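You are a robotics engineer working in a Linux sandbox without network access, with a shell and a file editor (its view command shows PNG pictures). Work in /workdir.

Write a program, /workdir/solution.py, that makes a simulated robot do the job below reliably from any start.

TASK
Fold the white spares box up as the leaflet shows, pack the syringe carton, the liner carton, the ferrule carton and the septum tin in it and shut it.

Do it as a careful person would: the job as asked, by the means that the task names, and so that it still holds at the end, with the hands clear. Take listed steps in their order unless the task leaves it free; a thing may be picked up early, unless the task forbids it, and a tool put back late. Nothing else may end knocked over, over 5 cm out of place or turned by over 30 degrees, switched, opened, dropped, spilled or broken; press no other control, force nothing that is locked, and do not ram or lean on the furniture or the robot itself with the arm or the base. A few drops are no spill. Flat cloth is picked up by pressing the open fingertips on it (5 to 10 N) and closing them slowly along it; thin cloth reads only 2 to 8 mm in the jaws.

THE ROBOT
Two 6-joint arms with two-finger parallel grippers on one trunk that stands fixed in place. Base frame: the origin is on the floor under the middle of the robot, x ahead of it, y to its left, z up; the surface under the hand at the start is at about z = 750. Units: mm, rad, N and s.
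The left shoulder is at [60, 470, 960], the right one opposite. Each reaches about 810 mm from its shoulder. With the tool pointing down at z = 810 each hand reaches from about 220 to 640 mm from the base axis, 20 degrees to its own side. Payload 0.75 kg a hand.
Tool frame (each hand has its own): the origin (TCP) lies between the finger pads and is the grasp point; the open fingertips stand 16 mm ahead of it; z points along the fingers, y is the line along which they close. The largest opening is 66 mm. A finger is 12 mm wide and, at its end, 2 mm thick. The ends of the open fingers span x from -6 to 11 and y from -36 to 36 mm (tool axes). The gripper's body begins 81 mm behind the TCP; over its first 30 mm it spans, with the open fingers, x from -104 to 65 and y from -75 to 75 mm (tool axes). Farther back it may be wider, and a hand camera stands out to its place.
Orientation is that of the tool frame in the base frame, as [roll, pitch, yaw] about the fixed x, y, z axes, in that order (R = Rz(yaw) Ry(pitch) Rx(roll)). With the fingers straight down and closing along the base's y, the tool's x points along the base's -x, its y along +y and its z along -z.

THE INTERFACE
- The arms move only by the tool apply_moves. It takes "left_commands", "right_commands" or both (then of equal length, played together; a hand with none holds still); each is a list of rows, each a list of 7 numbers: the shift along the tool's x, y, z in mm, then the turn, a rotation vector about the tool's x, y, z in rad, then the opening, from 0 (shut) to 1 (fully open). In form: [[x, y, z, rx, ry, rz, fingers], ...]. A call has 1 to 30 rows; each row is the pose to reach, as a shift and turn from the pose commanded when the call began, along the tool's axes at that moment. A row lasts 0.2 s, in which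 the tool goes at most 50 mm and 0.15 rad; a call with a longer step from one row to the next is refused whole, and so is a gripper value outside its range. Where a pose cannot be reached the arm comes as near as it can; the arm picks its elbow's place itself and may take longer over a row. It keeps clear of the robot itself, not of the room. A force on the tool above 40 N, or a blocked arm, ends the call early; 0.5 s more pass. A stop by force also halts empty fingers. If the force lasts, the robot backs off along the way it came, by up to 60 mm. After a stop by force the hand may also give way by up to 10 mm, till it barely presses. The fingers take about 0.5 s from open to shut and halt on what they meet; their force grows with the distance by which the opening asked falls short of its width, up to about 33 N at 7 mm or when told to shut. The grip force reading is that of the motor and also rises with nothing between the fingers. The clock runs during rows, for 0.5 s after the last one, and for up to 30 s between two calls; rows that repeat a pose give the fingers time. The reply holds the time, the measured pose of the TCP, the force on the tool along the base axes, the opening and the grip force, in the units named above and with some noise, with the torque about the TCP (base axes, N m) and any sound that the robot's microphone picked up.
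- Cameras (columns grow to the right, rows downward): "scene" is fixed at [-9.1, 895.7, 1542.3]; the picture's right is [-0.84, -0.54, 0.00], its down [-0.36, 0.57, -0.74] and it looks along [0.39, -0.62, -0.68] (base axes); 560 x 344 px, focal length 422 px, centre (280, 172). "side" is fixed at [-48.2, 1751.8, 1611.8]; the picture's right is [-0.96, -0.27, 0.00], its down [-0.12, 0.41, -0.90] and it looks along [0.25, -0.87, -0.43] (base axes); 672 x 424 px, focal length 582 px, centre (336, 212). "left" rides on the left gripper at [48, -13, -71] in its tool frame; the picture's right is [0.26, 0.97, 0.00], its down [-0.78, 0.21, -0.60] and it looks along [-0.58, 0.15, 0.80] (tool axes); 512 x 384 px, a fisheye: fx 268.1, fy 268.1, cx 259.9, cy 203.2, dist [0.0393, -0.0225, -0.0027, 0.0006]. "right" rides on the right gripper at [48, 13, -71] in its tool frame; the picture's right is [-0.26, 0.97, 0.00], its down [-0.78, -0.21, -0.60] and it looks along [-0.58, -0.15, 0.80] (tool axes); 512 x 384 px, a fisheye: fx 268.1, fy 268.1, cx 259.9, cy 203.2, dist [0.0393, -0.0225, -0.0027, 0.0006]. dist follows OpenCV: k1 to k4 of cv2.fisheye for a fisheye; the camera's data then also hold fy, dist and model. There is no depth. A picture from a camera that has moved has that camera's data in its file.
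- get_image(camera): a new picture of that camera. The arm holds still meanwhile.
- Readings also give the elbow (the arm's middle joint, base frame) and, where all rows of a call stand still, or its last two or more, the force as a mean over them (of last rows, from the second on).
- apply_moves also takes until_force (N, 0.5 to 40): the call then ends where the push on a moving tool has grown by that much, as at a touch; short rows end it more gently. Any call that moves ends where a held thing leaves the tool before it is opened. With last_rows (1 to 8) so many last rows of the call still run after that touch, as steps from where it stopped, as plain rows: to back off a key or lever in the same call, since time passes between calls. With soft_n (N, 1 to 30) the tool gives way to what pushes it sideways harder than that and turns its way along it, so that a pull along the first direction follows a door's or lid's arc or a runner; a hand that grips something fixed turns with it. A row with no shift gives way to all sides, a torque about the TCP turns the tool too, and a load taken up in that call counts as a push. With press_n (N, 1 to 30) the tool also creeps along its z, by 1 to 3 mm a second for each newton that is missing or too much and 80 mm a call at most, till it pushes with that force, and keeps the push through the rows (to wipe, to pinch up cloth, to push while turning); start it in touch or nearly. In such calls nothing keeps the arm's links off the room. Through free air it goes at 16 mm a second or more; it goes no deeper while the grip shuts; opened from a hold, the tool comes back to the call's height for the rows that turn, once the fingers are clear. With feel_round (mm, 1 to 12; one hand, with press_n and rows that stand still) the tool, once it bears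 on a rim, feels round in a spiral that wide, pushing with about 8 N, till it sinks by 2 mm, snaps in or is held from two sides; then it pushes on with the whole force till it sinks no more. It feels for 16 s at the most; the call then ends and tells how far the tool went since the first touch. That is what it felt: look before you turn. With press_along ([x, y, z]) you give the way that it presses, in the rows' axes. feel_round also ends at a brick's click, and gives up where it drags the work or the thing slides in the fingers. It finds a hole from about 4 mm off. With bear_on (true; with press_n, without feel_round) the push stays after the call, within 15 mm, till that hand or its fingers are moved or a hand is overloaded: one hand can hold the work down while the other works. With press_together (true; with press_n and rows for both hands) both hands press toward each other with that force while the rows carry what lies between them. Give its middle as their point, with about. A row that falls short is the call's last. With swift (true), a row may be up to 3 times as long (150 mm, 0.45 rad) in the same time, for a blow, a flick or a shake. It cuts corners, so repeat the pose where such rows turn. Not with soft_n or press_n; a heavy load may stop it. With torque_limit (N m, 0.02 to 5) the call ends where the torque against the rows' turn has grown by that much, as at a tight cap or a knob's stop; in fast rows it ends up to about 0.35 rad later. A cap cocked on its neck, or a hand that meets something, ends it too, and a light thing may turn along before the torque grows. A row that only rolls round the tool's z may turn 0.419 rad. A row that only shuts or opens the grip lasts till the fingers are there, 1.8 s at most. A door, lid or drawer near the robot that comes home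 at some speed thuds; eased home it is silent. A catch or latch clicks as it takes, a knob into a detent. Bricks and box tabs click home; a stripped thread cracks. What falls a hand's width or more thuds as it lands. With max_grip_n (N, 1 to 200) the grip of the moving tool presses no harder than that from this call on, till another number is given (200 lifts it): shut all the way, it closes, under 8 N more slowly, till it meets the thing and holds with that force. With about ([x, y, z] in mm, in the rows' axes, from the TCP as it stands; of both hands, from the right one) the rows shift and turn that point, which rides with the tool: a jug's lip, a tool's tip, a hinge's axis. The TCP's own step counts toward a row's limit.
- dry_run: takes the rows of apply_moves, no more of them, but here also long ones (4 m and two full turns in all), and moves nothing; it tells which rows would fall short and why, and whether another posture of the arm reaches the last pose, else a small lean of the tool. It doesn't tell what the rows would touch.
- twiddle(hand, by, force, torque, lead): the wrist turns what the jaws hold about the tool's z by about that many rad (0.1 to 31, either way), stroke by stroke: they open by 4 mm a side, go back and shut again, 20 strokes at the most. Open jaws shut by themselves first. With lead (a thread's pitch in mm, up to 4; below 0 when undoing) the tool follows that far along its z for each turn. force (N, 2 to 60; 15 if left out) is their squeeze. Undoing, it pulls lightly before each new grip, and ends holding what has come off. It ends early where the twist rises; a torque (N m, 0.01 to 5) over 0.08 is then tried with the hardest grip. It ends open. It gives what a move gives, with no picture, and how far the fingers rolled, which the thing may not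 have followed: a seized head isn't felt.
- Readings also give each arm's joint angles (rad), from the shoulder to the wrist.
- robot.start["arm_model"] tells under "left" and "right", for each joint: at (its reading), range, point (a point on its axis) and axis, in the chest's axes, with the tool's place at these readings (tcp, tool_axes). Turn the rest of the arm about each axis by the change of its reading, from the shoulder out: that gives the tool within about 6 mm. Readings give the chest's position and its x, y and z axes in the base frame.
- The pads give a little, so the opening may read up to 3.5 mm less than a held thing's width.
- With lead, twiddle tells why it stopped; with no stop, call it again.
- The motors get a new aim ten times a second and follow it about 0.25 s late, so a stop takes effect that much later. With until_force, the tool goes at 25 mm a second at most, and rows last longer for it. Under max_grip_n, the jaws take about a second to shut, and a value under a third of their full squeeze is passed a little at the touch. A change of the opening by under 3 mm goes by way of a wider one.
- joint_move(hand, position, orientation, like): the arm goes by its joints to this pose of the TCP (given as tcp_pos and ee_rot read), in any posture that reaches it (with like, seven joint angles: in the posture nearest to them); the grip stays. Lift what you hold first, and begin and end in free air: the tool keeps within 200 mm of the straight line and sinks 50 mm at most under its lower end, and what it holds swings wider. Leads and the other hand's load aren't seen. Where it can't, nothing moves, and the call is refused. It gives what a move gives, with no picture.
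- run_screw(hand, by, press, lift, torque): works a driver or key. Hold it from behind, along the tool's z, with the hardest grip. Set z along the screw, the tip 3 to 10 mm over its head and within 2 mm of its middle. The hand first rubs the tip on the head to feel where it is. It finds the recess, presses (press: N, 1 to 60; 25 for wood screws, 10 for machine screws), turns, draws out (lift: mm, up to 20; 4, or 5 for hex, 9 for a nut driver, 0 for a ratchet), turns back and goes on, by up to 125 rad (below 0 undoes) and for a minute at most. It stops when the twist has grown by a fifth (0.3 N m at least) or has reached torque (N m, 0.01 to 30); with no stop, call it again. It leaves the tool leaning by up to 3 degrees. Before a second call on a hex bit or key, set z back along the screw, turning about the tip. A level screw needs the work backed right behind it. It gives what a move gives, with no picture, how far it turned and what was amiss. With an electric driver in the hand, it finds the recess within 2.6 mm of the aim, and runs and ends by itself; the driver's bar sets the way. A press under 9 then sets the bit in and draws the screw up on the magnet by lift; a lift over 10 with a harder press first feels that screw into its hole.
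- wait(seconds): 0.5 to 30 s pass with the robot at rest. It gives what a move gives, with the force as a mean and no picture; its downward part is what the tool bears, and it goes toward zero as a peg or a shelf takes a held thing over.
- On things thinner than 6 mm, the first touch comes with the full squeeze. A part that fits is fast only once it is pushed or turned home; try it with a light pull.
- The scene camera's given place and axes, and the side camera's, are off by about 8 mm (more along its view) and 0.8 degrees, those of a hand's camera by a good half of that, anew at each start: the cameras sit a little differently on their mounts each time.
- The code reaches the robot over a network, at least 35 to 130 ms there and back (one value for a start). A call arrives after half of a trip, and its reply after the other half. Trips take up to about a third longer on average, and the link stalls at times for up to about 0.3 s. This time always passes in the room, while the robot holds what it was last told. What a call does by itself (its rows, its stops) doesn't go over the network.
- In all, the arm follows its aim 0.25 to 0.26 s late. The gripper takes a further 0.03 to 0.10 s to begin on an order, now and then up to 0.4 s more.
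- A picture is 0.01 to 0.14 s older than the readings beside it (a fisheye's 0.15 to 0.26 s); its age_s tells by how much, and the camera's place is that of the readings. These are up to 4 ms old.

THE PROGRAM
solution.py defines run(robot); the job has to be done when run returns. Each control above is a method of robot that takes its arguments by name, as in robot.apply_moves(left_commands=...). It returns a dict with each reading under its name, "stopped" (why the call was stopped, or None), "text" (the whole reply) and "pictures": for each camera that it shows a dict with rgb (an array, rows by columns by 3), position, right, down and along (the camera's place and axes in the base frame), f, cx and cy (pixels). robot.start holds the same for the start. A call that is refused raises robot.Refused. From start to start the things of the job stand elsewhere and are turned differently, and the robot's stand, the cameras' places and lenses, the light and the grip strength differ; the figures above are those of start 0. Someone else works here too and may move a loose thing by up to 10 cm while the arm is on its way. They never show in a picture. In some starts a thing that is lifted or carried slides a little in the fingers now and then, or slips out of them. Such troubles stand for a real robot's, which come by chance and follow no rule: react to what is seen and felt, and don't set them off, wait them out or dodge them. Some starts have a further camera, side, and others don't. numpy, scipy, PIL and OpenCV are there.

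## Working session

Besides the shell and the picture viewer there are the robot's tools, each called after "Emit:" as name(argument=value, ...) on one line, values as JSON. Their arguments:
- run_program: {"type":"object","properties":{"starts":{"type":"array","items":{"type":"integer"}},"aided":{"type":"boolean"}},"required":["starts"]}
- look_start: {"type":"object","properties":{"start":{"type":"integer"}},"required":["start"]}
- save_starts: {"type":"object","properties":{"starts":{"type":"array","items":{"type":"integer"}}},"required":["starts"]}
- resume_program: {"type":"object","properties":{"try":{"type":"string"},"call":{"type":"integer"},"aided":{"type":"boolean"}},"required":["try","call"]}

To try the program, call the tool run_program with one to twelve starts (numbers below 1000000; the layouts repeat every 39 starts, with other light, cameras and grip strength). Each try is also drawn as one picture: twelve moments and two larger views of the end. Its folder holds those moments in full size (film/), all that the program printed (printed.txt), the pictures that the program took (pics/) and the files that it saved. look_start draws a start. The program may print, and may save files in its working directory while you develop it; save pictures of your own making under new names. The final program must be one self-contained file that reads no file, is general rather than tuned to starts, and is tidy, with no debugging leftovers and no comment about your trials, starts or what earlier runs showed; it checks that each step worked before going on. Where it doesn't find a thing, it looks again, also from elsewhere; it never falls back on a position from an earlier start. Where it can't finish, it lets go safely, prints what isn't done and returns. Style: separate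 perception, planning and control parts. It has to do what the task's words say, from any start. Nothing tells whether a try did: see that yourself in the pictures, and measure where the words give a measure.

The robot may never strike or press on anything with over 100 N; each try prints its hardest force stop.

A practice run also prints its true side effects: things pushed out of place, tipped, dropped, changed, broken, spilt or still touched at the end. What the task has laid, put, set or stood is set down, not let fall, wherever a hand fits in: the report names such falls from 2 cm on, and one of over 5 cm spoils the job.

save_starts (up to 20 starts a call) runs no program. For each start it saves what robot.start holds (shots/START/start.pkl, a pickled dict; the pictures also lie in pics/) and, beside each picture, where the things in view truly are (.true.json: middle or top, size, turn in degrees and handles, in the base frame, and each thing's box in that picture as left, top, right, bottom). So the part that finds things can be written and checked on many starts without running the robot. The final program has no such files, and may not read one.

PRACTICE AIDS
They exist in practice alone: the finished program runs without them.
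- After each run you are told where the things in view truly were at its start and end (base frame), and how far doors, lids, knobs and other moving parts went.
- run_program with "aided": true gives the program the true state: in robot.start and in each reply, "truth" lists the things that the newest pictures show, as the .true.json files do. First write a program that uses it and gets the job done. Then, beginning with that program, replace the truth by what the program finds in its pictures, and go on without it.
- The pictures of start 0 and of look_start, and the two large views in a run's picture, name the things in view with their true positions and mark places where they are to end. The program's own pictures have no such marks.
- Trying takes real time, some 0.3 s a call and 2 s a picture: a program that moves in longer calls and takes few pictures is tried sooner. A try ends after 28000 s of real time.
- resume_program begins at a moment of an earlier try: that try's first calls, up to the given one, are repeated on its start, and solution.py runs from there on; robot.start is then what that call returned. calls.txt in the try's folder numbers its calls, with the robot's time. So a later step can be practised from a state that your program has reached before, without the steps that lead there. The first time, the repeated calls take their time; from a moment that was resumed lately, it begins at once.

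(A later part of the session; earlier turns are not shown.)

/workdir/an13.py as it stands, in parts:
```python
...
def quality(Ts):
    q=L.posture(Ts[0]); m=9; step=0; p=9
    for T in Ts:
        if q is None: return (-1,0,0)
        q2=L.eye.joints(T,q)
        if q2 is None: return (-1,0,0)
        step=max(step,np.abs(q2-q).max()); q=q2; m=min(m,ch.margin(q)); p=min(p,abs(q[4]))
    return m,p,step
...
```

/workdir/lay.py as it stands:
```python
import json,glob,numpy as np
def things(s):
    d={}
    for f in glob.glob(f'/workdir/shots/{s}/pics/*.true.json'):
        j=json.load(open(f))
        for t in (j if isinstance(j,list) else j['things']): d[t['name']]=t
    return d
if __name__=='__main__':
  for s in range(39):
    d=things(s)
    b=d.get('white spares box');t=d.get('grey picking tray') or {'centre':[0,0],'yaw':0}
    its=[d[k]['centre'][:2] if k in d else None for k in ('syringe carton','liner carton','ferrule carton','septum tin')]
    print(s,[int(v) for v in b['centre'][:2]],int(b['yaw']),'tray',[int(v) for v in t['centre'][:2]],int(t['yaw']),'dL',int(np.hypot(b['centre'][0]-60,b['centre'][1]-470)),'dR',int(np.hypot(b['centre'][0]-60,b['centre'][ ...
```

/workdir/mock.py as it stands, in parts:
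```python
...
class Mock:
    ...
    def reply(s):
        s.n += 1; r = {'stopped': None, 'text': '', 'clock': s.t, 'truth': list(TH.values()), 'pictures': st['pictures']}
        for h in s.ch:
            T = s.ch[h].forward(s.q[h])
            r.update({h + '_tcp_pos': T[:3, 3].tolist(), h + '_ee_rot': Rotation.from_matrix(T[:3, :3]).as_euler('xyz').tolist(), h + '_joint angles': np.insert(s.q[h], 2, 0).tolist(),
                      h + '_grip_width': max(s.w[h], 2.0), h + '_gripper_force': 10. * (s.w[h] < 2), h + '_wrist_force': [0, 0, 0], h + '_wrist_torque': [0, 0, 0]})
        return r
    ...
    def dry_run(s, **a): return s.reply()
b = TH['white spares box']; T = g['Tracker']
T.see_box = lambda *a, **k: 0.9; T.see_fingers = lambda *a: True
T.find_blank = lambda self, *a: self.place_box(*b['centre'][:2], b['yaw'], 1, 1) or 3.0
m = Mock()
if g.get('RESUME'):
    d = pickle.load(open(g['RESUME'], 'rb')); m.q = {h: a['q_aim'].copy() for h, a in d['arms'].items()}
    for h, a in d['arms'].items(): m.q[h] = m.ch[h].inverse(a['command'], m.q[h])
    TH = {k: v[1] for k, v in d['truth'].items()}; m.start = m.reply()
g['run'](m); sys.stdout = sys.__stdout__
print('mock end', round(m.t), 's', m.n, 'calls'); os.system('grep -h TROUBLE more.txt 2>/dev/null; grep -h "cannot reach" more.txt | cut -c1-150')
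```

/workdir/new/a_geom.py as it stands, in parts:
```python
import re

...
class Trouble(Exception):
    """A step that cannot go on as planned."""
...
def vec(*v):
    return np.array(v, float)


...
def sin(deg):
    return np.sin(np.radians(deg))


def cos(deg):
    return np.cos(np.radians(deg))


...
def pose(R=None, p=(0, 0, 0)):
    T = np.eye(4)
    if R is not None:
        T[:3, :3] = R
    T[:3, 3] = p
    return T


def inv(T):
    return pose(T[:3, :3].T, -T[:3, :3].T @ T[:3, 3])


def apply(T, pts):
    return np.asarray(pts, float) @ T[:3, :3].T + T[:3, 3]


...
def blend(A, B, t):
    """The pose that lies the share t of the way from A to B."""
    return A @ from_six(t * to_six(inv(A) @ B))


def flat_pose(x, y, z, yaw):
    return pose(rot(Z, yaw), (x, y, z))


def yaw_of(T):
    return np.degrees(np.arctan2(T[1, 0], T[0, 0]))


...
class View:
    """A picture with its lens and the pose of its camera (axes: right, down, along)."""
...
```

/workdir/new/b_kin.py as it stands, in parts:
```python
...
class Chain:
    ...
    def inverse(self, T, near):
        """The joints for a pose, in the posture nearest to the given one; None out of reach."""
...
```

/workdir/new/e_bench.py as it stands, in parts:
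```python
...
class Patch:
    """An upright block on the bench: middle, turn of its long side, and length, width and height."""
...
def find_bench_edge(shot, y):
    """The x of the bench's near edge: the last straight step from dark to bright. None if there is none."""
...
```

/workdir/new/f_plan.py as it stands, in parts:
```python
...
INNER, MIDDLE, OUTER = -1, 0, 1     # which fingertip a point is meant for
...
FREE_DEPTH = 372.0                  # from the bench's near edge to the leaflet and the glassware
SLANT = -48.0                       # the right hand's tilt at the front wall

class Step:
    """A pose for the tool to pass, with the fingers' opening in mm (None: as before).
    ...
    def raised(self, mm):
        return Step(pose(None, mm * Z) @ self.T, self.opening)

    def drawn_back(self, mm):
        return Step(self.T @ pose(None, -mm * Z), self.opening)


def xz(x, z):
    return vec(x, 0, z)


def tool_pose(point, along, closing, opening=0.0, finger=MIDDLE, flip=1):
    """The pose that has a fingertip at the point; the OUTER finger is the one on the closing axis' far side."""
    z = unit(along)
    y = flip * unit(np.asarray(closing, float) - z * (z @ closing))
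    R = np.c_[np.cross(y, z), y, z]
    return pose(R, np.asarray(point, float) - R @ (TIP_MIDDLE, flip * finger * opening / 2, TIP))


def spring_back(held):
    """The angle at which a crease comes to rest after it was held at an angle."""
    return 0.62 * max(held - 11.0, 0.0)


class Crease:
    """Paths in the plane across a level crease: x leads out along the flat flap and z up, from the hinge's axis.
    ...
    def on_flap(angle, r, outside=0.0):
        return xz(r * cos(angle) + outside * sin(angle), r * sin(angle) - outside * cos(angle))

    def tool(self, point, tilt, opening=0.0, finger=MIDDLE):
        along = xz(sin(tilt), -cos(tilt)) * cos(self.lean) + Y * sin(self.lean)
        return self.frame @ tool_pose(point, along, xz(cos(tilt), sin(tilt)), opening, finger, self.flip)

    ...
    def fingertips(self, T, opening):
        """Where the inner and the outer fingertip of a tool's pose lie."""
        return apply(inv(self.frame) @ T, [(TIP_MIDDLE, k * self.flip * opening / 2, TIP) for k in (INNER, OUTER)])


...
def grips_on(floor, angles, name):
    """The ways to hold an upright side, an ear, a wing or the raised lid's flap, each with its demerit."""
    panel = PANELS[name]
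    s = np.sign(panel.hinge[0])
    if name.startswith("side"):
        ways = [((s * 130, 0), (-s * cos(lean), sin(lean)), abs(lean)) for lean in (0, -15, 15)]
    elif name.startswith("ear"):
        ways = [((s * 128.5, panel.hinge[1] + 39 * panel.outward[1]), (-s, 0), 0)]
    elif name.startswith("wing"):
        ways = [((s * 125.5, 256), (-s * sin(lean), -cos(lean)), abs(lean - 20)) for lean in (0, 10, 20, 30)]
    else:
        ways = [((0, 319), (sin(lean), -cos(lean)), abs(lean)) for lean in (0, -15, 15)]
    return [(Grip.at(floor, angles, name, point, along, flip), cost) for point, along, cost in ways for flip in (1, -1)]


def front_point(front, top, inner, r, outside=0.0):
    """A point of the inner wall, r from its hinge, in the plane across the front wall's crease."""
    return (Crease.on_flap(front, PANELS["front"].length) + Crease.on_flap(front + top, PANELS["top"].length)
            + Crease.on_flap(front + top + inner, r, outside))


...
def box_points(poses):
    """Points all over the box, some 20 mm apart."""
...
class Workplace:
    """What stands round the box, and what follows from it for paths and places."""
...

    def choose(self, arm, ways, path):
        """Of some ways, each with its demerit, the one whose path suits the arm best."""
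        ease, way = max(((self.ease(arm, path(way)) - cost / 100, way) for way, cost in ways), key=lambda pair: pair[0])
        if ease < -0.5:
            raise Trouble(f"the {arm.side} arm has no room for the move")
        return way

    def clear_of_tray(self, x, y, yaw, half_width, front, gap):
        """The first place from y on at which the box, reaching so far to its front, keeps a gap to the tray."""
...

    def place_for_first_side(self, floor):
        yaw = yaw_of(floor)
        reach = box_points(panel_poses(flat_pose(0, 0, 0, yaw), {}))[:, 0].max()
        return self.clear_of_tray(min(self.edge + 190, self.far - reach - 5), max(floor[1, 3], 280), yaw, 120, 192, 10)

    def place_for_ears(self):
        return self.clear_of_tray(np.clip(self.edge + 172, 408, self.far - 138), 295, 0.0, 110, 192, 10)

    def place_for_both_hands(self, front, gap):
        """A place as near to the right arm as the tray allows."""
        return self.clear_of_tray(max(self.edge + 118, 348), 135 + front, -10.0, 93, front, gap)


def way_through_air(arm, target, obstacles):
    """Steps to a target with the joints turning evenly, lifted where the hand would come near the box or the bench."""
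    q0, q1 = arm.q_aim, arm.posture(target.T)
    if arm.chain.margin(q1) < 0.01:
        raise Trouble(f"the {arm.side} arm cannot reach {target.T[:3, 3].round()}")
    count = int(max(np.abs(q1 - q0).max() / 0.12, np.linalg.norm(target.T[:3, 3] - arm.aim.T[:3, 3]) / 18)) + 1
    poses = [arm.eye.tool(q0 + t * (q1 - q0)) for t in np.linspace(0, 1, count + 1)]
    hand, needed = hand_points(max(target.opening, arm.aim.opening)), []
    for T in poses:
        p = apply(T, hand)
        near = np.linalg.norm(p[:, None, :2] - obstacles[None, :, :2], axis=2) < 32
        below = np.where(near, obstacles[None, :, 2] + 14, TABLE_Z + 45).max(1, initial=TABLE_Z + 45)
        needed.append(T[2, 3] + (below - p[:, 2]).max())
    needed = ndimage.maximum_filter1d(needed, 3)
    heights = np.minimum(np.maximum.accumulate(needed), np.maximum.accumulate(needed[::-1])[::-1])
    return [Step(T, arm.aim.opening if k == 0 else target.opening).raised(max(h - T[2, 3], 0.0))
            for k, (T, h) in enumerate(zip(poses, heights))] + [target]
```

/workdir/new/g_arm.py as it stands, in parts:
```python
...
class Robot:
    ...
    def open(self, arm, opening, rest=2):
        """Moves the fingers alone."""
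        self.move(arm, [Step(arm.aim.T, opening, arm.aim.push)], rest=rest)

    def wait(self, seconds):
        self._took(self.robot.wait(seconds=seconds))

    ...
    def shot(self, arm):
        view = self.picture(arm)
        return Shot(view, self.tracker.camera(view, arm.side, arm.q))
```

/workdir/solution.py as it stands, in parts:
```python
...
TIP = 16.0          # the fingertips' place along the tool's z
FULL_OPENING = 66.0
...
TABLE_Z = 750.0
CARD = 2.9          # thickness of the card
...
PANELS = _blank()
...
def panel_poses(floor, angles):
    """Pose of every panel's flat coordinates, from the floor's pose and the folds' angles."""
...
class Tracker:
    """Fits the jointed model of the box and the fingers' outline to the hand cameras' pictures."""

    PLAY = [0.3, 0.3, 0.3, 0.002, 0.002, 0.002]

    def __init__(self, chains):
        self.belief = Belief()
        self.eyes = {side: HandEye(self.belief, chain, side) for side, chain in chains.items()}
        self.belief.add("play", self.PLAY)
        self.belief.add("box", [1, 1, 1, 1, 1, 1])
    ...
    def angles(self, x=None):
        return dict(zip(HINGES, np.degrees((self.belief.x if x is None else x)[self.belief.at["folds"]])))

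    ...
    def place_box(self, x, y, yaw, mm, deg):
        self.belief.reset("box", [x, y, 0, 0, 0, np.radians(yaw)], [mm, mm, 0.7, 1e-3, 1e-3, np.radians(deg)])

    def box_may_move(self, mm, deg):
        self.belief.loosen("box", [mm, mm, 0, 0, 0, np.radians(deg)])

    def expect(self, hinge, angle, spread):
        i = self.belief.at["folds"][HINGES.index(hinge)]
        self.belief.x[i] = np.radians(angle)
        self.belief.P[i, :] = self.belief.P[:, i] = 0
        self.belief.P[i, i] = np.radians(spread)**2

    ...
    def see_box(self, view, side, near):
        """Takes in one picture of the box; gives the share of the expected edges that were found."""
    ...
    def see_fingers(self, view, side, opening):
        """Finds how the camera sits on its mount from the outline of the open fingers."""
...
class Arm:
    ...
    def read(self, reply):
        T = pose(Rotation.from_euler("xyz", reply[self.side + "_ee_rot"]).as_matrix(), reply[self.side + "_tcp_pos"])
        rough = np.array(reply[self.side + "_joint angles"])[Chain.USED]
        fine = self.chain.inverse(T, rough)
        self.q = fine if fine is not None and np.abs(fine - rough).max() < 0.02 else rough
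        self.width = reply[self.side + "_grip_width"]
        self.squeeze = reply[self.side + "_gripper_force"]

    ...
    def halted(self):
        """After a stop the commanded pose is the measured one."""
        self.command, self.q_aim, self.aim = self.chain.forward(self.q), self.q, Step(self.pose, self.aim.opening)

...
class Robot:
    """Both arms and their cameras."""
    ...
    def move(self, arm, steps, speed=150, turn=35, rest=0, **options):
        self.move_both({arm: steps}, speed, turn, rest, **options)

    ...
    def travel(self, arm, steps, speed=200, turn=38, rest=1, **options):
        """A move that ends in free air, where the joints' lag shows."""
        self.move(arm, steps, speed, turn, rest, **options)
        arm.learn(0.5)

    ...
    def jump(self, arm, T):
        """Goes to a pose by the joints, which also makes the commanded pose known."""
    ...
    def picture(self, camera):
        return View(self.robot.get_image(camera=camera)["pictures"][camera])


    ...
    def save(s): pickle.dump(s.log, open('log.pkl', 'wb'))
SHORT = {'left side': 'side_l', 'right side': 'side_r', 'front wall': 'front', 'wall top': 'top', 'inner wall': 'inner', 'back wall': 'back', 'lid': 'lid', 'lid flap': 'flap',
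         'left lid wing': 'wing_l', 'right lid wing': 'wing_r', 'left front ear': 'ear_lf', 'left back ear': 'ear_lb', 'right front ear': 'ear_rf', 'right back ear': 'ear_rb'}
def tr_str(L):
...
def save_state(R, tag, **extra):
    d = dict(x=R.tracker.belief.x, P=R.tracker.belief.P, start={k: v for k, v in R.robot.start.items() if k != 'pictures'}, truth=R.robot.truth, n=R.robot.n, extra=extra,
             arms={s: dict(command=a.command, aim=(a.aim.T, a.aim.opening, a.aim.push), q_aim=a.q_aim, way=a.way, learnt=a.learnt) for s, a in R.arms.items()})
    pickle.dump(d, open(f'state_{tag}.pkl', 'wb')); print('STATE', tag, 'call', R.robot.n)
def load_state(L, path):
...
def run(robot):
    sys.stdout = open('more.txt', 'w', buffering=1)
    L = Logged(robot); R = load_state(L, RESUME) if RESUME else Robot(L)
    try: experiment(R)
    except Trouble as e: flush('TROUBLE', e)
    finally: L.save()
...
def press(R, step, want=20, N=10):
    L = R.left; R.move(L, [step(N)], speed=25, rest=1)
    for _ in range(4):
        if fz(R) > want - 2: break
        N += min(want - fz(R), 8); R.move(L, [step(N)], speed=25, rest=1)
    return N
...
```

```bash
cd /workdir; python3 - <<'E'
import re
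p='new/f_plan.py'; s=open(p).read()
a=s.index('    def place_for_first_side'); b=s.index('def way_through_air')
s=s[:a]+'''    def place_for_first_side(self, floor):
        yaw = yaw_of(floor)
        reach = box_points(panel_poses(flat_pose(0, 0, 0, yaw), {}))[:, 0].max()
        return self.clear_of_tray(min(self.edge + 190, self.far - reach - 5), max(floor[1, 3], 280), yaw, 120, 192, 10)

    def place_for_ears(self):
        return self.clear_of_tray(np.clip(self.edge + 172, 408, self.far - 138), 295, 0.0, 110, 192, 10)

    def place_for_front(self, angle):
        """A place as near to the right arm as the tray allows, with the front wall at an angle."""
        front, gap = (192, 32) if angle < 20 else (85 + 28 / np.tan(np.radians(angle)), 12)
        return self.clear_of_tray(max(self.edge + 118, 348), 235, -10.0, 93, front, gap)

    def place_for_lid(self):
        return self.clear_of_tray(np.clip(self.edge + 135, 390, self.far - 138), 225, -5.0, 93, 85, 20)


'''+s[b:]
s=s.replace('''    def choose(self, arm, ways, path):
        """Of some ways, each with its demerit, the one whose path suits the arm best."""
        ease, way = max(((self.ease(arm, path(way)) - cost / 100, way) for way, cost in ways), key=lambda pair: pair[0])
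        if ease < -0.5:
            raise Trouble(f"the {arm.side} arm has no room for the move")
        return way
''','''    def choose(self, arm, ways, path):
        """Of some ways, each with its demerit, the number of the one whose path suits the arm best."""
        merits = [self.ease(arm, path(way)) - cost / 100 for way, cost in ways]
        if max(merits) < -1:
            raise Trouble(f"the {arm.side} arm has no room for the move")
        return int(np.argmax(merits))
''')
open(p,'w').write(s)
E
cat > new/h_work.py <<'E'


# =====================================================================================
# Control: looking, moving the box about, and trying again
# =====================================================================================

class Worker:
    """What all parts of the job need."""

    PARKED = {"left": tool_pose((420, 430, 930), -Z, Y), "right": tool_pose((360, -130, 960), -Z, Y)}

    def __init__(self, robot, bench):
        self.robot, self.bench = robot, bench
        self.tracker, self.left, self.right = robot.tracker, robot.left, robot.right

    @property
    def floor(self):
        return self.tracker.floor()

    def angle(self, name):
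        return self.tracker.angles()[name]

    def in_box(self, point, along, closing, opening=FULL_OPENING, finger=MIDDLE, flip=1, push=0.0):
        """A step given in the frame of the box's floor."""
        return Step(self.floor @ tool_pose(point, along, closing, opening, finger, flip), opening, push)

    def park(self, arm):
        if np.linalg.norm(arm.aim.T[:3, 3] - self.PARKED[arm.side][:3, 3]) > 5:
            self.robot.go(arm, Step(self.PARKED[arm.side], FULL_OPENING))

    def over_box(self, y=0, height=190):
        return self.in_box((10, y, height), (-0.25, 0, -1), Y)

    def look(self, arm, stand, moved=4.0, **folds):
        """Finds the box and its folds from the step that stand gives for the box's place. For each fold that is named,
        some angles are tried. Where the box is not seen, or has been moved, it looks again."""
        guesses = [dict(zip(folds, angles)) for angles in itertools.product(*folds.values())]
        self.tracker.box_may_move(moved, moved / 3)
        others = [lambda: stand().drawn_back(45)] + [lambda y=y: self.over_box(y, 230) for y in (0, 90, -60) if arm is self.left]
        view = stand
        for _ in range(8):
            self.robot.go(arm, view())
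            before = self.floor
            if self.tracker.see_box(self.robot.picture(arm), arm.side, arm.q, guesses):
                if view is stand and np.abs(self.floor - before)[:3, 3].max() < 15:
                    return
                view, guesses = stand, [{}]
            elif others:
                self.tracker.box_may_move(6, 2)
                view = others.pop(0)
            else:
                break
        raise Trouble("the box cannot be made out")

    def let_go(self):
        """Frees both hands from whatever they touch, and lifts them."""
        for arm in (self.left, self.right):
            arm.halted()
            away = Step(arm.pose, min(arm.width + 20, FULL_OPENING))
            steps = [away.raised(2), away.raised(2), away.drawn_back(45).raised(15)] if arm.pose[2, 3] < TABLE_Z + 200 else [away]
            for step in steps:
                try:
                    self.robot.move(arm, [step], speed=60, rest=1)
                except Trouble:
                    continue
        for arm in (self.left, self.right):
            self.robot.jump(arm, arm.pose)
        self.tracker.box_may_move(10, 3)

    def until(self, done, action, tries, aim):
        """Repeats an action till a check finds that it has worked."""
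        for attempt in range(tries + 1):
            try:
                if done():
                    return
                if attempt < tries:
                    action()
            except Trouble as trouble:
                print(f"Trying again to {aim}: {trouble}")
                self.let_go()
        raise Trouble(f"could not {aim}")

    def take(self, name, path, **folds):
        """Takes hold of a panel with the left hand, in the way that suits a path best."""
        def grips():
            return grips_on(self.floor, self.tracker.angles(), name)

        way = self.bench.choose(self.left, grips(), path)
        self.look(self.left, lambda: grips()[way][0].step(opening=40).drawn_back(70), **folds)
        grip = grips()[way][0]
        self.robot.travel(self.left, [grip.step(opening=26).drawn_back(mm) for mm in (35, 0)], speed=80)
        self.robot.open(self.left, 0)
        if not 0.7 < self.left.width < 5:
            raise Trouble(f"no hold on {name}")
        return grip

    def release(self, arm, opening=22, back=60):
        self.robot.open(arm, opening, rest=1)
        self.robot.move(arm, [arm.aim.drawn_back(back)])

    def is_at(self, place, mm=12):
        return np.linalg.norm(self.floor[:2, 3] - place[:2]) < mm and abs(yaw_of(self.floor) - place[2]) < mm / 2

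    def drag(self, place):
        """Slides the flat blank to a place with the fingertips pressed on its floor."""
        arm, robot = self.left, self.robot
        self.look(arm, lambda: self.in_box((0, 0, 90), -Z, Y))
        fingers, level = tool_pose((0, 0, CARD), -Z, Y), self.floor[2, 3]
        robot.travel(arm, [Step(self.floor @ fingers).raised(7)])
        robot.move(arm, [Step(self.floor @ fingers, push=18)], speed=25, rest=1)
        hold, aim = inv(self.floor) @ arm.pose, np.array(place)
        for _ in range(3):
            robot.move(arm, [Step(flat_pose(*aim[:2], level, aim[2]) @ fingers, push=18)], speed=50, turn=15, rest=1)
            now = arm.pose @ inv(hold)
            now = vec(*now[:2, 3], yaw_of(now))
            if np.abs(now - place).max() < 5:
                break
            aim += np.clip(place - now, -25, 25)
        self.tracker.place_box(*now, 8, 2)
        there = Step(self.floor @ fingers)
        robot.move(arm, [Step(there.T, push=9), there.raised(80)])

    def slide(self, place):
        """Slides the box to a place by its upright right side."""
        def path(grip):
            goal = flat_pose(*place[:2], grip.floor[2, 3] + 1, place[2])
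            shift = [blend(pose(None, Z) @ grip.floor, goal, t) @ inv(grip.floor) for t in np.linspace(0, 1, 6)]
            return [Step(T @ grip.step().T, 0) for T in shift]

        steps = path(self.take("side_r", path))
        self.robot.move(self.left, steps, speed=90, turn=20, rest=1, carrying=True)
        self.tracker.place_box(*place, 4, 2)
        self.release(self.left)
        self.look(self.left, lambda: self.over_box(height=130))

    def bring_to(self, place, mm=12):
        self.until(lambda: self.is_at(place, mm), lambda: self.slide(place), 3, "move the box")


class Survey(Worker):
    """Finds the blank, the bench's edge and the tray, and learns how the left hand truly lies."""

    def settle_cameras(self):
        for arm in (self.left, self.right):
            view = View(self.robot.robot.start["pictures"][arm.side])
            for shift in ((30, 0, -20), (60, 30, -50), (0, -40, -50), None):
                if self.tracker.see_fingers(view, arm.side, arm.width) or shift is None:
                    break
                self.robot.jump(arm, pose(None, shift) @ arm.pose)
                view = self.robot.picture(arm)

    def find_blank(self):
        arm, tracker = self.left, self.tracker
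        for x, y in ((370, 300), (390, 230), (400, 380), (430, 300)):
            self.robot.jump(arm, tool_pose((x, y, 1000), (-0.3, 0, -1), Y))
            self.robot.move(arm, [arm.aim], rest=1)
            view = self.robot.picture(arm)
            tracker.find_blank(view, arm.side, arm.q)
            tracker.box_may_move(6, 1)
            if tracker.see_box(view, arm.side, arm.q):
                break
        else:
            raise Trouble("the box's blank was not found")
        tracker.box_may_move(20, 3)
        for stand in (((0, 60, 130), (-0.4, 0, -1), Y), ((-20, 0, 90), (0, -0.3, -1), (-1, 0.5, 0)),
                      ((20, 0, 90), (0, 0.4, -1), X), ((0, -30, 90), -Z, (0.5, 1, 0))):
            if self.bench.ease(arm, [self.in_box(*stand)]) > 0:
                self.look(arm, lambda: self.in_box(*stand), moved=0.0)

    def find_edge(self):
        for x, y in ((370, 270), (400, 200), (420, 330)):
            self.robot.go(self.left, Step(tool_pose((x, y, 960), (-0.65, 0, -1), Y), FULL_OPENING))
            edge = find_bench_edge(self.robot.shot(self.left), y)
            if edge is not None:
                self.bench.edge = edge
                return
        raise Trouble("the bench's edge was not found")

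    def find_tray(self):
        shots = []
        for stands in (((380, -150), (420, -40)), ((440, -240), (480, -100), (340, -60))):
            for x, y in stands:
                self.robot.go(self.right, Step(tool_pose((x, y, 990), (-0.25, 0, -1), Y), FULL_OPENING))
                shots.append(self.robot.shot(self.right))
            self.bench.tray = find_tray(shots)
            if self.bench.tray:
                self.park(self.right)
                return
        raise Trouble("the tray was not found")
E
cat > new/i_fold.py <<'E'


# =====================================================================================
# Control: folding
# =====================================================================================

class Folder(Worker):
    """Raises flat flaps from the bench and bends them far enough for them to stay."""

    RAISED = 19.5       # from this angle on a fingertip fits under a flap's edge

    def crease(self, name, tilts, leans=(0,)):
        """Gives a function for the crease at the box's place, with the turn of the hand that suits these tilts."""
        ways = [((flip, lean), abs(lean) * 1.5) for lean in leans for flip in (1, -1)]

        def path(way):
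            crease = Crease(self.floor, name, way[0], lean=way[1])
            return [crease.step(xz(25 - 0.9 * t, 5 + 0.3 * t), t, 50 - 0.8 * t) for t in tilts]

        flip, lean = ways[self.bench.choose(self.left, ways, path)][0]
        return lambda: Crease(self.floor, name, flip, lean=lean)

    def look_at_flap(self, name, most):
        crease = self.crease(name, range(-5, 31, 5))
        self.look(self.left, lambda: crease().step(xz(PANELS[name].length - 10, 85), 0, FULL_OPENING),
                  **{name: np.arange(0, most + 1, 10)})
        return self.angle(name)

    def pinch(self, name):
        """Sets one fingertip on the panel beside the crease and the other on the bench beside the flap's edge,
        squeezes the flap between them and rolls the hand, so that the edge is lifted."""
        arm, robot, crease = self.left, self.robot, self.crease(name, range(-5, 31, 5))()
        n, roll = crease.length * cos(self.angle(name)), 30 if name == "side_r" else 36
        opening, tilt, beside = min(FULL_OPENING, n + 18.5), -4.6, xz(n + 3.5, -CARD / 2)
        robot.travel(arm, [crease.step(beside + z * Z, tilt, opening, OUTER) for z in (30, 7)], speed=100)
        push = robot.press(arm, lambda push: crease.step(beside, tilt, opening, OUTER, push), 22, 14)
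        moments = []
        for _ in range(12):
            tilt += 0.45
            robot.move(arm, [crease.step(beside, tilt, opening, OUTER, push)])
            moments.append(crease.frame[:3, 1] @ arm.torque)
            inner, outer = crease.fingertips(arm.pose, arm.width)
            if len(moments) > 1 and (moments[-1] > min(np.median(moments[:-1]) + 0.45, 0.5) or inner[2] - outer[2] < 2.1):
                break
        squeeze = max(3.1, outer[0] - n + 6.5)
        shut = opening - squeeze
        robot.move(arm, [Step(crease.tool(beside - 0.6 * squeeze * X, tilt, opening - 0.6 * squeeze, OUTER), shut, push)], rest=1)
        pivot, inset = crease.fingertips(arm.aim.T, arm.width + 1)[0], arm.width + 1 - n

        def rolled(by, lift=0):
            span = inset * cos(by) + np.sqrt(n * n - (inset * sin(by))**2)
            return crease.tool(pivot + xz(-by / 12, lift), tilt + by, span, INNER)

        robot.move(arm, [Step(rolled(by), shut, push) for by in (1, 2.5, 4.5, 7, 10, 14, *np.arange(roll, 16, -5)[::-1])], turn=28)
        if arm.squeeze > 1.5:
            robot.wait(3)
        robot.move(arm, [Step(rolled(roll, 3), shut), Step(rolled(roll, 14), FULL_OPENING),
                         crease.step(xz(n / 2, 60), 0.6 * roll, FULL_OPENING)], speed=100)

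    def fork(self, crease):
        """Slips a finger beyond the raised edge and shuts on the flap while standing it up; gives the hold's radius."""
        arm, robot, angle = self.left, self.robot, self.angle(crease.name)

        def edge(a):
            return crease.on_flap(a, crease.length, CARD / 2)

        def holding(a):
            span = drop * cos(a) / sin(a) + CARD / sin(a)
            return Step(crease.tool(edge(a) - drop * Z, 0, min(span, edge(a)[0]), OUTER), 0)

        drop = min(edge(angle)[2] - 3, 22)
        start, opening = edge(angle) + xz(5, -drop), np.clip(edge(angle)[0] + 12, 24, FULL_OPENING)
        robot.go(arm, crease.step(start + 60 * Z, 0, opening, OUTER))
        robot.travel(arm, [crease.step(start + z * Z, 0, opening, OUTER) for z in (20, 5)], speed=100)
        robot.move(arm, [crease.step(start, 0, opening, OUTER)], speed=30)
        robot.move(arm, [holding(angle)], rest=2)
        for part in ((angle + 4, angle + 8, 32), (40, 50), (62, 76, 90)):
            if part[-1] > angle:
                robot.move(arm, [holding(a) for a in part if angle < a <= part[-1]], speed=40)
        if not 0.7 < arm.width < 6:
            raise Trouble(f"no hold on {crease.name}")
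        return crease.length - drop

    def fold_side(self, name):
        arm, robot, top = self.left, self.robot, 146
        if self.angle(name) < self.RAISED:
            return self.pinch(name)
        crease = self.crease(name, range(0, 57, 7), (0, -10, 10, -18, 18))()
        radius = self.fork(crease)

        def holding(a, push=0.0):
            return crease.step(crease.on_flap(a, radius), a - 90, push=push)

        robot.move(arm, [holding(a, 4) for a in np.linspace(90, top, 7)[1:]], turn=25, rest=1)
        robot.wait(3)
        robot.move(arm, [holding(a) for a in np.linspace(top, spring_back(top), 7)[1:]], turn=25)
        self.tracker.expect(name, spring_back(top), 5)
        self.release(arm, back=50)

    def stand_side(self, name):
        def standing():
            return self.look_at_flap(name, 90) > 79

        self.until(standing, lambda: self.fold_side(name), 12, "fold a side up")

    def roll(self, name, top, hold, rest, **folds):
        """Takes an ear or a wing by its edge and turns it about its crease, far beyond where it is to rest."""
        grip = self.take(name, lambda grip: [grip.step()] + grip.path({name: top}), **folds)
        self.robot.move(self.left, grip.path({name: top}), rest=1)
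        self.robot.wait(hold)
        self.robot.move(self.left, [grip.step({name: a}) for a in np.linspace(top, rest, 7)[1:]])
        self.tracker.expect(name, rest, 6)
        self.release(self.left)

    def turn_ear_in(self, name, least):
        def far_enough():
            middle = PANELS[name].hinge * (0.3, 0.8, 0) + 120 * Z
            self.look(self.left, lambda: self.in_box(middle, -Z, Y), 6.0, **{name: np.arange(0, 101, 10)})
            return self.angle(name) > least

        def turn():
            self.roll(name, 164, 3, 88)

        if self.angle(name) < 20:
            self.until(iter((False, True, True, True)).__next__, turn, 3, "turn an ear in")
        self.until(far_enough, turn, 4, "turn an ear in")

    def fold_sides_and_ears(self):
        crease = Crease(self.floor, "side_r")
        if self.bench.ease(self.left, [crease.step(xz(crease.length + 8, 0), -5, FULL_OPENING, OUTER)]) < 0.8:
            self.drag(self.bench.place_for_first_side(self.floor))
        self.stand_side("side_r")
        self.bring_to(self.bench.place_for_ears(), 20)
        self.stand_side("side_l")
        for name, least in (("ear_lb", 60), ("ear_rb", 60), ("ear_rf", 80), ("ear_lf", 80)):
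            self.turn_ear_in(name, least)


class FrontWall(Worker):
    """Both hands: the right one sweeps the front wall up and over, the left one pins the box and shuts the wall."""

    def right_crease(self):
        return Crease(self.floor, "front", -1, along=-55)

    def left_crease(self):
        return Crease(self.floor, "front", -1, along=48, lean=-22)

    def see(self):
        self.look(self.left, lambda: self.in_box((0, -95, 175), -Z, Y), 6.0, front=np.arange(0, 91, 10), top=(0, 20, 40), inner=(0, 30))

    def sweep_path(self):
        """The right hand's steps from under the wall's edge till the inner wall leans over the floor."""
        crease, angle = self.right_crease(), self.angle("front")
        keys = [(a, 103, 0) for a in range(8, 51, 7)] + [(60, 99, 0), (70, 95, 10), (80, 91, 22), (90, 88, 34)]
        steps = [crease.step(crease.on_flap(a, r, 3), SLANT, w, INNER) for a, r, w in keys if a > angle - 10]
        return steps + [crease.step(xz(x, z), SLANT, w, INNER) for x, z, w in ((-15, 87, 45), (-31, 83, 50))]

    def pin_floor(self):
        def pin(height, push=0.0):
            return self.in_box((-25, 12, CARD + height), (0, -0.42, -1), Y, 20, push=push)

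        self.robot.go(self.left, pin(90))
        self.robot.travel(self.left, [pin(7)], speed=100)
        self.robot.press(self.left, lambda push: pin(0, push), 16, 14)

    def scoop(self):
        """Slips the shut fingers along the bench under the flat wall's edge."""
        arm, robot, crease = self.right, self.robot, self.right_crease()
        edge, low = 111.4, 2.4 * sin(-SLANT) - CARD / 2
        robot.travel(arm, [crease.step(xz(edge + 12, 25), SLANT, 0.5), crease.step(xz(edge + 9, 8), SLANT, 0.5)], speed=80)
        for x in (edge + 9, edge - 5):
            robot.move(arm, [crease.step(xz(x, low), SLANT, 0.5, push=6)], speed=25, rest=1)
        robot.move(arm, [crease.step(xz(edge - 7, low + 14), SLANT, 0.5)], speed=20)

    def sweep(self):
        """Sweeps the wall up as far as the right arm reaches; tells whether that is all the way."""
        arm, robot = self.right, self.robot
        self.robot.go(self.left, self.over_box(130, 170))
        for back, up in ((90, 60), (45, 25)):
            self.look(arm, lambda: Step(self.sweep_path()[0].T, FULL_OPENING).drawn_back(back).raised(up), 1.0)
        self.pin_floor()
        steps = self.sweep_path()
        reached = [step for step in itertools.takewhile(lambda step: self.bench.ease(arm, [step]) > 0.02, steps)]
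        if self.angle("front") < 8:
            self.scoop()
        else:
            robot.travel(arm, [steps[0].drawn_back(25)], speed=80)
        robot.move(arm, reached, speed=70)
        if len(reached) < len(steps):
            robot.wait(3)
            robot.move(arm, reached[::-1][:max(1, len(reached) // 2)] + [steps[0].drawn_back(60).raised(30)], speed=90)
            robot.move(self.left, [self.left.aim.raised(90)])
        return len(reached) == len(steps)

    def bend_over(self):
        """The right hand's lower finger backs the wall while the upper one shuts the inner wall down over the ears."""
        crease = self.right_crease()
        steps = [crease.step(crease.on_flap(94, 41 + (w - 19) / 8, 2.5), SLANT, w, OUTER) for w in (45, 30, 19)]
        for step in steps:
            self.robot.move(self.right, [step], speed=30, rest=1)
        self.robot.move(self.right, [Step(crease.tool(crease.on_flap(95, 42, 2.5), SLANT, 18, OUTER), 17, 14)], speed=30, rest=2)
        for name, angle in (("front", 90), ("top", 90), ("inner", 20)):
            self.tracker.expect(name, angle, 10)

    def shut_wall(self):
        """The left hand goes down astride the double wall and shuts it."""
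        arm, robot, crease = self.left, self.robot, self.left_crease()

        def astride(x, z, opening, push=0.0):
            return crease.step(xz(x, z), 0, opening, INNER, push)

        robot.move(arm, [arm.aim.raised(75)])
        robot.go(arm, astride(-36, 85, 50))
        robot.travel(arm, [astride(-36, 64, 50)], speed=70)
        robot.move(arm, [astride(-35, 46, 50), astride(-31, 32, 48, 4)], speed=40)
        robot.move(arm, [astride(-26, 18, 40, 9)], speed=30, rest=1)
        robot.move(arm, [astride(-24, 16, 28, 8), astride(-17, 12, 19, 5)], speed=15, rest=1)
        robot.move(arm, [crease.step(xz(-3.4, 12.5), 0, 7, push=2)], speed=15, rest=3)

    def press_home(self):
        """The right hand presses the wall's top down while the left one works its sides, till both tabs click."""
        left, right, robot = self.left, self.right, self.robot
        wall, top = self.left_crease(), self.right_crease()

        def beside(opening):
            robot.move(left, [wall.step(xz(-3.4, 11.5), 0, opening, push=8)], rest=4)

        robot.move(right, [Step(right.aim.T, 34)], rest=1)
        robot.move(right, [top.step(xz(25, 90), SLANT, 30)], speed=60)
        beside(12.5)
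        robot.travel(right, [top.step(xz(0, 80), SLANT, 1), top.step(xz(-12, 68), SLANT, 1)], speed=60)
        for x, z, push in ((-13, 55, 10), (-14, 54, 20), (-20, 52, 22), (-26, 50, 28), (-26, 50, 36), (-27, 50, 44)):
            if robot.clicks < 2 and right.force[2] < 26:
                robot.move(right, [top.step(xz(x, z), SLANT, 1, push=push)], speed=20, rest=2)
        for opening in (6, 10.5) * 4:
            if robot.clicks < 2:
                beside(opening)

    def roll_over(self):
        self.bring_to(self.bench.place_for_front(self.angle("front")))
        if not self.sweep():
            return
        self.bend_over()
        self.robot.clicks = 0
        self.shut_wall()
        if self.robot.clicks < 2:
            self.press_home()
        self.robot.move(self.right, [Step(self.right.aim.T, max(self.right.aim.opening, 1) + 14)], rest=1)
        self.robot.move(self.right, [self.right_crease().step(xz(40, 100), SLANT, 20)], speed=80)
        self.release(self.left, 40, 80)

    def locked(self):
        for name, angle in (("front", 90), ("top", 85), ("inner", 95)):
            if self.robot.clicks >= 2:
                self.tracker.expect(name, angle, 3)
        if self.robot.clicks >= 2:
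            self.look(self.left, lambda: self.in_box((0, -60, 130), -Z, Y))
            return self.angle("front") > 82
        self.see()
        return False

    def fold(self):
        self.robot.clicks = 0
        self.until(self.locked, self.roll_over, 4, "lock the front wall")
E
cat > new/y_job.py <<'E'


# =====================================================================================
# The job
# =====================================================================================

def stages(robot, bench):
    survey, folder, front = Survey(robot, bench), Folder(robot, bench), FrontWall(robot, bench)
    return [("cameras", survey.settle_cameras), ("blank", survey.find_blank), ("edge", survey.find_edge), ("tray", survey.find_tray),
            ("ears", folder.fold_sides_and_ears), ("front", front.fold)]
E
sed -i 's/^import re$/import itertools\nimport re/' new/a_geom.py
cat > new/z_dev.py <<'E'


import pickle, time, sys, os, traceback
np.set_printoptions(suppress=True, linewidth=200)
SHORT = {'left side': 'side_l', 'right side': 'side_r', 'front wall': 'front', 'wall top': 'top', 'inner wall': 'inner', 'back wall': 'back', 'lid': 'lid', 'lid flap': 'flap',
         'left lid wing': 'wing_l', 'right lid wing': 'wing_r', 'left front ear': 'ear_lf', 'left back ear': 'ear_lb', 'right front ear': 'ear_rf', 'right back ear': 'ear_rb'}
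LONG = {v: k for k, v in SHORT.items()}
ABBR = dict(side_l='sl', side_r='sr', front='f', top='t', inner='i', back='b', lid='l', flap='fl', wing_l='wl', wing_r='wr', ear_lf='lf', ear_lb='lb', ear_rf='rf', ear_rb='rb')
START = int(os.getcwd().split('start')[-1].split('_')[0]) if 'start' in os.getcwd() else 0
V = START // 39
class Logged:
    def __init__(s, robot):
        s._r = robot; s.start = robot.start; s.Refused = robot.Refused; s.log = [('start', {}, robot.start)]; s.truth = {}; s.n = 0; s.clock = 0; s.cpu = 0; s.shown = {}
        s.take(robot.start)
    def take(s, r):
        s.clock = r.get('clock', s.clock)
        for t in r.get('truth') or []:
            s.truth[t['name'].replace('white spares box', 'box').replace('box ', '')] = (s.n, t)
    def __getattr__(s, k):
        f = getattr(s._r, k)
        def g(**a):
            r = f(**a); s.n += 1; s.log.append((k, a, r if k == 'get_image' else {**r, 'pictures': None})); s.take(r); return r
        return g
def where(depth=2):
    names = []
    for f in traceback.extract_stack()[:-depth][::-1]:
        if f.name not in ('_took', '_play', 'move_both', 'move', 'travel', '<lambda>', 'took', 'open', 'press', 'see_box', 'seen') and len(names) < 2: names.append(f.name)
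    return '<'.join(names)
def tstr(L):
    b = L.truth.get('box'); out = ''
    if b: out = f"{b[1]['centre'][0]:.0f},{b[1]['centre'][1]:.0f},{b[1]['centre'][2] - 751:.0f},y{b[1]['yaw']:.0f}" + ('' if b[0] == L.n else '?')
    for k, h in SHORT.items():
        if k in L.truth:
            a = round(L.truth[k][1]['now'])
            if a != L.shown.get(h, 0): out += f" {ABBR[h]}={a}"; L.shown[h] = a
    return out
def instrument(R):
    L, tr = R.robot, R.tracker; took, see = R._took, tr.see_box; last = {}
    def _took(reply):
        took(reply); B = inv(tr.floor()); s = ''
        for arm in R.arms.values():
            p = apply(B @ arm.pose, (2.6, 0, TIP)); key = (*p.round(0), round(arm.width))
            if key != last.get(arm.side) or arm.aim.push: s += f"{arm.side[0].upper()}({p[0]:.0f},{p[1]:.1f},{p[2]:.1f} w{arm.width:.1f} g{arm.squeeze:.0f} F{arm.force[2]:.0f}) "
            last[arm.side] = key
        print(L.n, f"{L.clock:.0f}s", where(), s + '|', tstr(L), *[l for l in reply['text'].split('\n') if l.startswith('heard')], ('STOP ' + reply['stopped'][:90]) if reply['stopped'] else '')
    def seen(view, side, near, guesses=({},)):
        pickle.dump(dict(x=tr.belief.x, P=tr.belief.P, side=side, near=near, guesses=guesses, n=L.n), open(f'see_{L.n}.pkl', 'wb'))
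        t = time.process_time(); ok = see(view, side, near, guesses); B = tr.floor(); s = ''
        b = L.truth.get('box')
        if b: s = f"d({B[0, 3] - b[1]['centre'][0]:.0f},{B[1, 3] - b[1]['centre'][1]:.0f},y{yaw_of(B) - b[1]['yaw']:.0f})"
        for h, a in tr.angles().items():
            t0 = L.truth.get(LONG[h]); true = t0[1]['now'] if t0 else None
            if h in guesses[0] or (true is not None and abs(a - true) > 4): s += f" {ABBR[h]}{a:.0f}" + (f"/{true:.0f}" + ('' if t0[0] == L.n else '?') + ('!!' if abs(a - true) > 4 else '') if t0 else '')
        print(L.n, 'SEE', where(), side[0], 'ok' if ok else 'FAIL', f"{tr.quality[0]:.0f} {tr.quality[1]:.2f} {time.process_time() - t:.1f}s at {B[0, 3]:.0f},{B[1, 3]:.0f},y{yaw_of(B):.0f}", s); return ok
    R._took, tr.see_box = _took, seen
def save_state(R, bench, tag):
    d = dict(x=R.tracker.belief.x, P=R.tracker.belief.P, start={k: v for k, v in R.robot.start.items() if k != 'pictures'}, truth=R.robot.truth, n=R.robot.n, clicks=R.clicks,
             edge=bench.edge, tray=bench.tray and (bench.tray.middle, bench.tray.yaw, bench.tray.size),
             arms={s: dict(command=a.command, aim=(a.aim.T, a.aim.opening, a.aim.push), q_aim=a.q_aim, way=a.way, learnt=a.learnt) for s, a in R.arms.items()})
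    pickle.dump(d, open(f'state_{tag}.pkl', 'wb')); print('STATE', tag, 'call', R.robot.n, f"{R.robot.clock:.0f}s cpu {time.process_time():.0f} real {time.time() - T0:.0f}")
def load_state(L, path):
    d = pickle.load(open(path, 'rb')); now = L.start; L.start = {**d['start'], **now}; R = Robot(L); bench = Workplace()
    R.tracker.belief.x, R.tracker.belief.P = d['x'], d['P']; L.truth = {**d['truth'], **L.truth}; L.n = d['n']; R.clicks = d['clicks']
    bench.edge, bench.tray = d['edge'], d['tray'] and Patch(*d['tray'])
    for s, a in R.arms.items():
        a.__dict__.update(d['arms'][s]); a.aim = Step(*a.aim)
    return R, bench
RESUME, LAST, T0 = None, None, time.time()
def run(robot):
    sys.stdout = open('more.txt', 'w', buffering=1)
    L = Logged(robot); R, bench = load_state(L, RESUME) if RESUME else (Robot(L), Workplace()); instrument(R)
    todo = stages(R, bench); tags = [t for t, _ in todo]
    if RESUME: todo = todo[tags.index(RESUME.split('state_')[1][:-4]) + 1:]
    try:
        for tag, stage in todo:
            stage(); save_state(R, bench, tag)
            if tag == 'tray':
                t = L.truth.get('grey picking tray'); print('BENCH edge', round(bench.edge), 'tray', bench.tray.middle, bench.tray.yaw, t and (t[1]['centre'], t[1]['yaw'] % 180))
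            if tag == LAST: break
        print('DONE')
    except Trouble as e: print('TROUBLE', e)
    except Exception: print('CRASH', traceback.format_exc())
    finally: pickle.dump(L.log, open('log.pkl', 'wb'))
E
cat > mk <<'E'
#!/bin/bash
# mk [python lines to append]
cd /workdir; cat new/[a-y]_*.py new/z_dev.py > solution.py; for l in "$@"; do if [ -f "$l" ]; then cat "$l"; else echo "$l"; fi; done >> solution.py; python3 -m py_compile solution.py && echo ok
E
python3 - <<'E'
import sys; sys.path.insert(0,'/workdir')
from lay import things
d=things(0); print({k:{a:b for a,b in v.items() if a not in('name','box')} for k,v in d.items() if 'spares box ' not in k})
E
./mk
```

```text
{'white spares box': {'centre': [412.0, 257.0, 751.0], 'size': [183.0, 163.0, 3.0], 'yaw': 0.0, 'tilt': 0, 'foot_top_z': [750.0, 753.0]}, 'syringe carton': {'centre': [466.0, -183.0, 764.0], 'size': [135.0, 30.0, 20.0], 'yaw': -121.0, 'tilt': 0, 'foot_top_z': [754.0, 774.0]}, 'liner carton': {'centre': [404.0, -131.0, 763.0], 'size': [92.0, 36.0, 18.0], 'yaw': -126.0, 'tilt': 0, 'foot_top_z': [754.0, 772.0]}, 'ferrule carton': {'centre': [351.0, -59.0, 763.0], 'size': [50.0, 36.0, 18.0], 'yaw': -119.0, 'tilt': 0, 'foot_top_z': [754.0, 772.0]}, 'septum tin': {'centre': [304.0, -132.0, 764.0], 'size': [44.0, 44.0, 20.0], 'yaw': -123.0, 'tilt': 0, 'foot_top_z': [754.0, 774.0]}, 'grey picking tray': {'centre': [392.0, -135.0, 756.0], 'size': [190.0, 260.0, 12.0], 'yaw': -123.0, 'tilt': 0, 'foot_top_z': [750.0, 762.0]}, 'headspace cap': {'centre': [605.0, -64.0, 821.0], 'size': [21.0, 22.0, 11.0], 'yaw': -90.0, 'tilt': 0, 'foot_top_z': [815.0, 826.0]}}
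ok
```

```bash
cd /workdir; python3 - <<'E'
s=open('mock.py').read()
a=s.index("b = TH['white spares box']")
s=s[:a]+'''b = TH['white spares box']; T = g['Tracker']
T.see_box = lambda *a, **k: True; T.see_fingers = lambda *a: True
T.find_blank = lambda self, *a: self.place_box(*b['centre'][:2], b['yaw'], 1, 1) or 3.0
t = TH.get('grey picking tray') or {'centre': [b['centre'][0], b['centre'][1] - 400], 'yaw': 0}
EDGE = float(sys.argv[2]) if len(sys.argv) > 2 else 175 if b['centre'][0] < 388 else 225 if b['centre'][0] < 440 else 275
g['find_bench_edge'] = lambda *a: EDGE
g['find_tray'] = lambda *a: g['Patch'](t['centre'], t['yaw'] + 90, (260, 190, 12))
def after(cls, name, f):
    old = getattr(g[cls], name)
    def new(self, *a, **k):
        r = old(self, *a, **k); f(self, r, *a); return r
    new.__name__ = name; setattr(g[cls], name, new)
after('Folder', 'pinch', lambda self, r, n: self.tracker.expect(n, 22, 1))
def swept(self, r):
    if not r:
        n = len([1 for s in self.sweep_path() if self.bench.ease(self.right, [s]) > 0.02]); a = ([a for a in range(8, 51, 7)] + [60, 70, 80, 90, 90, 90]); a = [v for v in a if v > self.angle('front') - 10][n - 1]
        print('MOCK partial sweep', a, file=sys.stderr); self.tracker.expect('front', g['spring_back'](a), 1)
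after('FrontWall', 'sweep', swept)
after('FrontWall', 'press_home', lambda self, r: setattr(self.robot, 'clicks', 2))
if os.path.exists('/workdir/mock_more.py'): exec(open('/workdir/mock_more.py').read())
m = Mock()
if g.get('RESUME'):
    d = pickle.load(open(g['RESUME'], 'rb')); m.q = {h: a['q_aim'].copy() for h, a in d['arms'].items()}
    for h, a in d['arms'].items(): m.q[h] = m.ch[h].inverse(a['command'], m.q[h])
    TH = {k: v[1] for k, v in d['truth'].items()}; m.start = m.reply()
g['run'](m); sys.stdout = sys.__stdout__
print('mock', S, 'edge', EDGE, round(m.t), 's', m.n, 'calls', flush=True); os.system('grep -h -A12 CRASH more.txt; grep -h -E "TROUBLE|Trying" more.txt | cut -c1-150 | uniq -c')
'''
open('mock.py','w').write(s)
E
time python3 mock.py 0
```

```text
mock 0 edge 225 27 s 9 calls
      1 TROUBLE the right arm cannot reach [ 426.  -40. 1005.]
real	0m1.313s
user	0m1.071s
sys	0m0.177s
```

```bash
cd /workdir; python3 - <<'E'
p='new/h_work.py'; s=open(p).read()
s=s.replace('''        for stands in (((380, -150), (420, -40)), ((440, -240), (480, -100), (340, -60))):
            for x, y in stands:
                self.robot.go(self.right, Step(tool_pose((x, y, 990), (-0.25, 0, -1), Y), FULL_OPENING))
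''','''        for stands in (((380, -60), (380, -200)), ((450, -260), (440, -100), (330, -130))):
            for x, y in stands:
                self.robot.go(self.right, Step(tool_pose((x, y, 950), (-0.2, (y + 200) / 500, -1), Y), FULL_OPENING))
''').replace('(360, -130, 960)','(350, -150, 950)')
open(p,'w').write(s)
E
./mk; for s in 0 3 6 14 16 17 19 24 29 36; do python3 mock.py $s 2>&1; done
```

```text
ok
mock 0 edge 225 267 s 143 calls
CRASH Traceback (most recent call last):
  File "solution.py", line 1796, in run
    stage(); save_state(R, bench, tag)
    ~~~~~^^
  File "solution.py", line 1710, in fold
    self.until(self.locked, self.roll_over, 4, "lock the front wall")
    ~~~~~~~~~~^^^^^^^^^^^^^^^^^^^^^^^^^^^^^^^^^^^^^^^^^^^^^^^^^^^^^^^
  File "solution.py", line 1334, in until
    action()
    ~~~~~~^^
  File "solution.py", line 1687, in roll_over
    if not self.sweep():
           ~~~~~~~~~~^^
mock 3 edge 225 269 s 143 calls
CRASH Traceback (most recent call last):
  File "solution.py", line 1796, in run
    stage(); save_state(R, bench, tag)
    ~~~~~^^
  File "solution.py", line 1710, in fold
    self.until(self.locked, self.roll_over, 4, "lock the front wall")
    ~~~~~~~~~~^^^^^^^^^^^^^^^^^^^^^^^^^^^^^^^^^^^^^^^^^^^^^^^^^^^^^^^
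  File "solution.py", line 1334, in until
    action()
    ~~~~~~^^
  File "solution.py", line 1687, in roll_over
    if not self.sweep():
           ~~~~~~~~~~^^
mock 6 edge 175 271 s 148 calls
CRASH Traceback (most recent call last):
  File "solution.py", line 1796, in run
    stage(); save_state(R, bench, tag)
    ~~~~~^^
  File "solution.py", line 1710, in fold
    self.until(self.locked, self.roll_over, 4, "lock the front wall")
    ~~~~~~~~~~^^^^^^^^^^^^^^^^^^^^^^^^^^^^^^^^^^^^^^^^^^^^^^^^^^^^^^^
  File "solution.py", line 1334, in until
    action()
    ~~~~~~^^
  File "solution.py", line 1687, in roll_over
    if not self.sweep():
           ~~~~~~~~~~^^
MOCK big joint step left [-0.03 -0.02 -0.11  0.61  0.15 -0.63] [ 0.55  0.4   1.97 -0.41  0.38 -0.84]
mock 14 edge 175 280 s 148 calls
CRASH Traceback (most recent call last):
  File "solution.py", line 1796, in run
    stage(); save_state(R, bench, tag)
    ~~~~~^^
  File "solution.py", line 1710, in fold
    self.until(self.locked, self.roll_over, 4, "lock the front wall")
    ~~~~~~~~~~^^^^^^^^^^^^^^^^^^^^^^^^^^^^^^^^^^^^^^^^^^^^^^^^^^^^^^^
  File "solution.py", line 1334, in until
    action()
    ~~~~~~^^
  File "solution.py", line 1687, in roll_over
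    if not self.sweep():
           ~~~~~~~~~~^^
MOCK big joint step left [-0.04 -0.03 -0.1   0.74  0.08 -0.77] [ 0.22  0.3   2.16 -0.6   0.35 -0.55]
mock 16 edge 175 273 s 148 calls
CRASH Traceback (most recent call last):
  File "solution.py", line 1796, in run
    stage(); save_state(R, bench, tag)
    ~~~~~^^
  File "solution.py", line 1710, in fold
    self.until(self.locked, self.roll_over, 4, "lock the front wall")
    ~~~~~~~~~~^^^^^^^^^^^^^^^^^^^^^^^^^^^^^^^^^^^^^^^^^^^^^^^^^^^^^^^
  File "solution.py", line 1334, in until
    action()
    ~~~~~~^^
  File "solution.py", line 1687, in roll_over
    if not self.sweep():
           ~~~~~~~~~~^^
mock 17 edge 275 239 s 133 calls
      5 Trying again to turn an ear in: the left arm cannot reach [570. 181. 874.]
      1 TROUBLE could not turn an ear in
mock 19 edge 225 265 s 143 calls
CRASH Traceback (most recent call last):
  File "solution.py", line 1796, in run
    stage(); save_state(R, bench, tag)
    ~~~~~^^
  File "solution.py", line 1710, in fold
    self.until(self.locked, self.roll_over, 4, "lock the front wall")
    ~~~~~~~~~~^^^^^^^^^^^^^^^^^^^^^^^^^^^^^^^^^^^^^^^^^^^^^^^^^^^^^^^
  File "solution.py", line 1334, in until
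    action()
    ~~~~~~^^
  File "solution.py", line 1687, in roll_over
    if not self.sweep():
           ~~~~~~~~~~^^
mock 24 edge 175 264 s 140 calls
CRASH Traceback (most recent call last):
  File "solution.py", line 1796, in run
    stage(); save_state(R, bench, tag)
    ~~~~~^^
  File "solution.py", line 1710, in fold
    self.until(self.locked, self.roll_over, 4, "lock the front wall")
    ~~~~~~~~~~^^^^^^^^^^^^^^^^^^^^^^^^^^^^^^^^^^^^^^^^^^^^^^^^^^^^^^^
  File "solution.py", line 1334, in until
    action()
    ~~~~~~^^
  File "solution.py", line 1687, in roll_over
    if not self.sweep():
           ~~~~~~~~~~^^
mock 29 edge 275 436 s 225 calls
      4 Trying again to lock the front wall: the right arm cannot reach [312.  76. 830.]
      1 TROUBLE could not lock the front wall
MOCK partial sweep 70
mock 36 edge 275 366 s 205 calls
```

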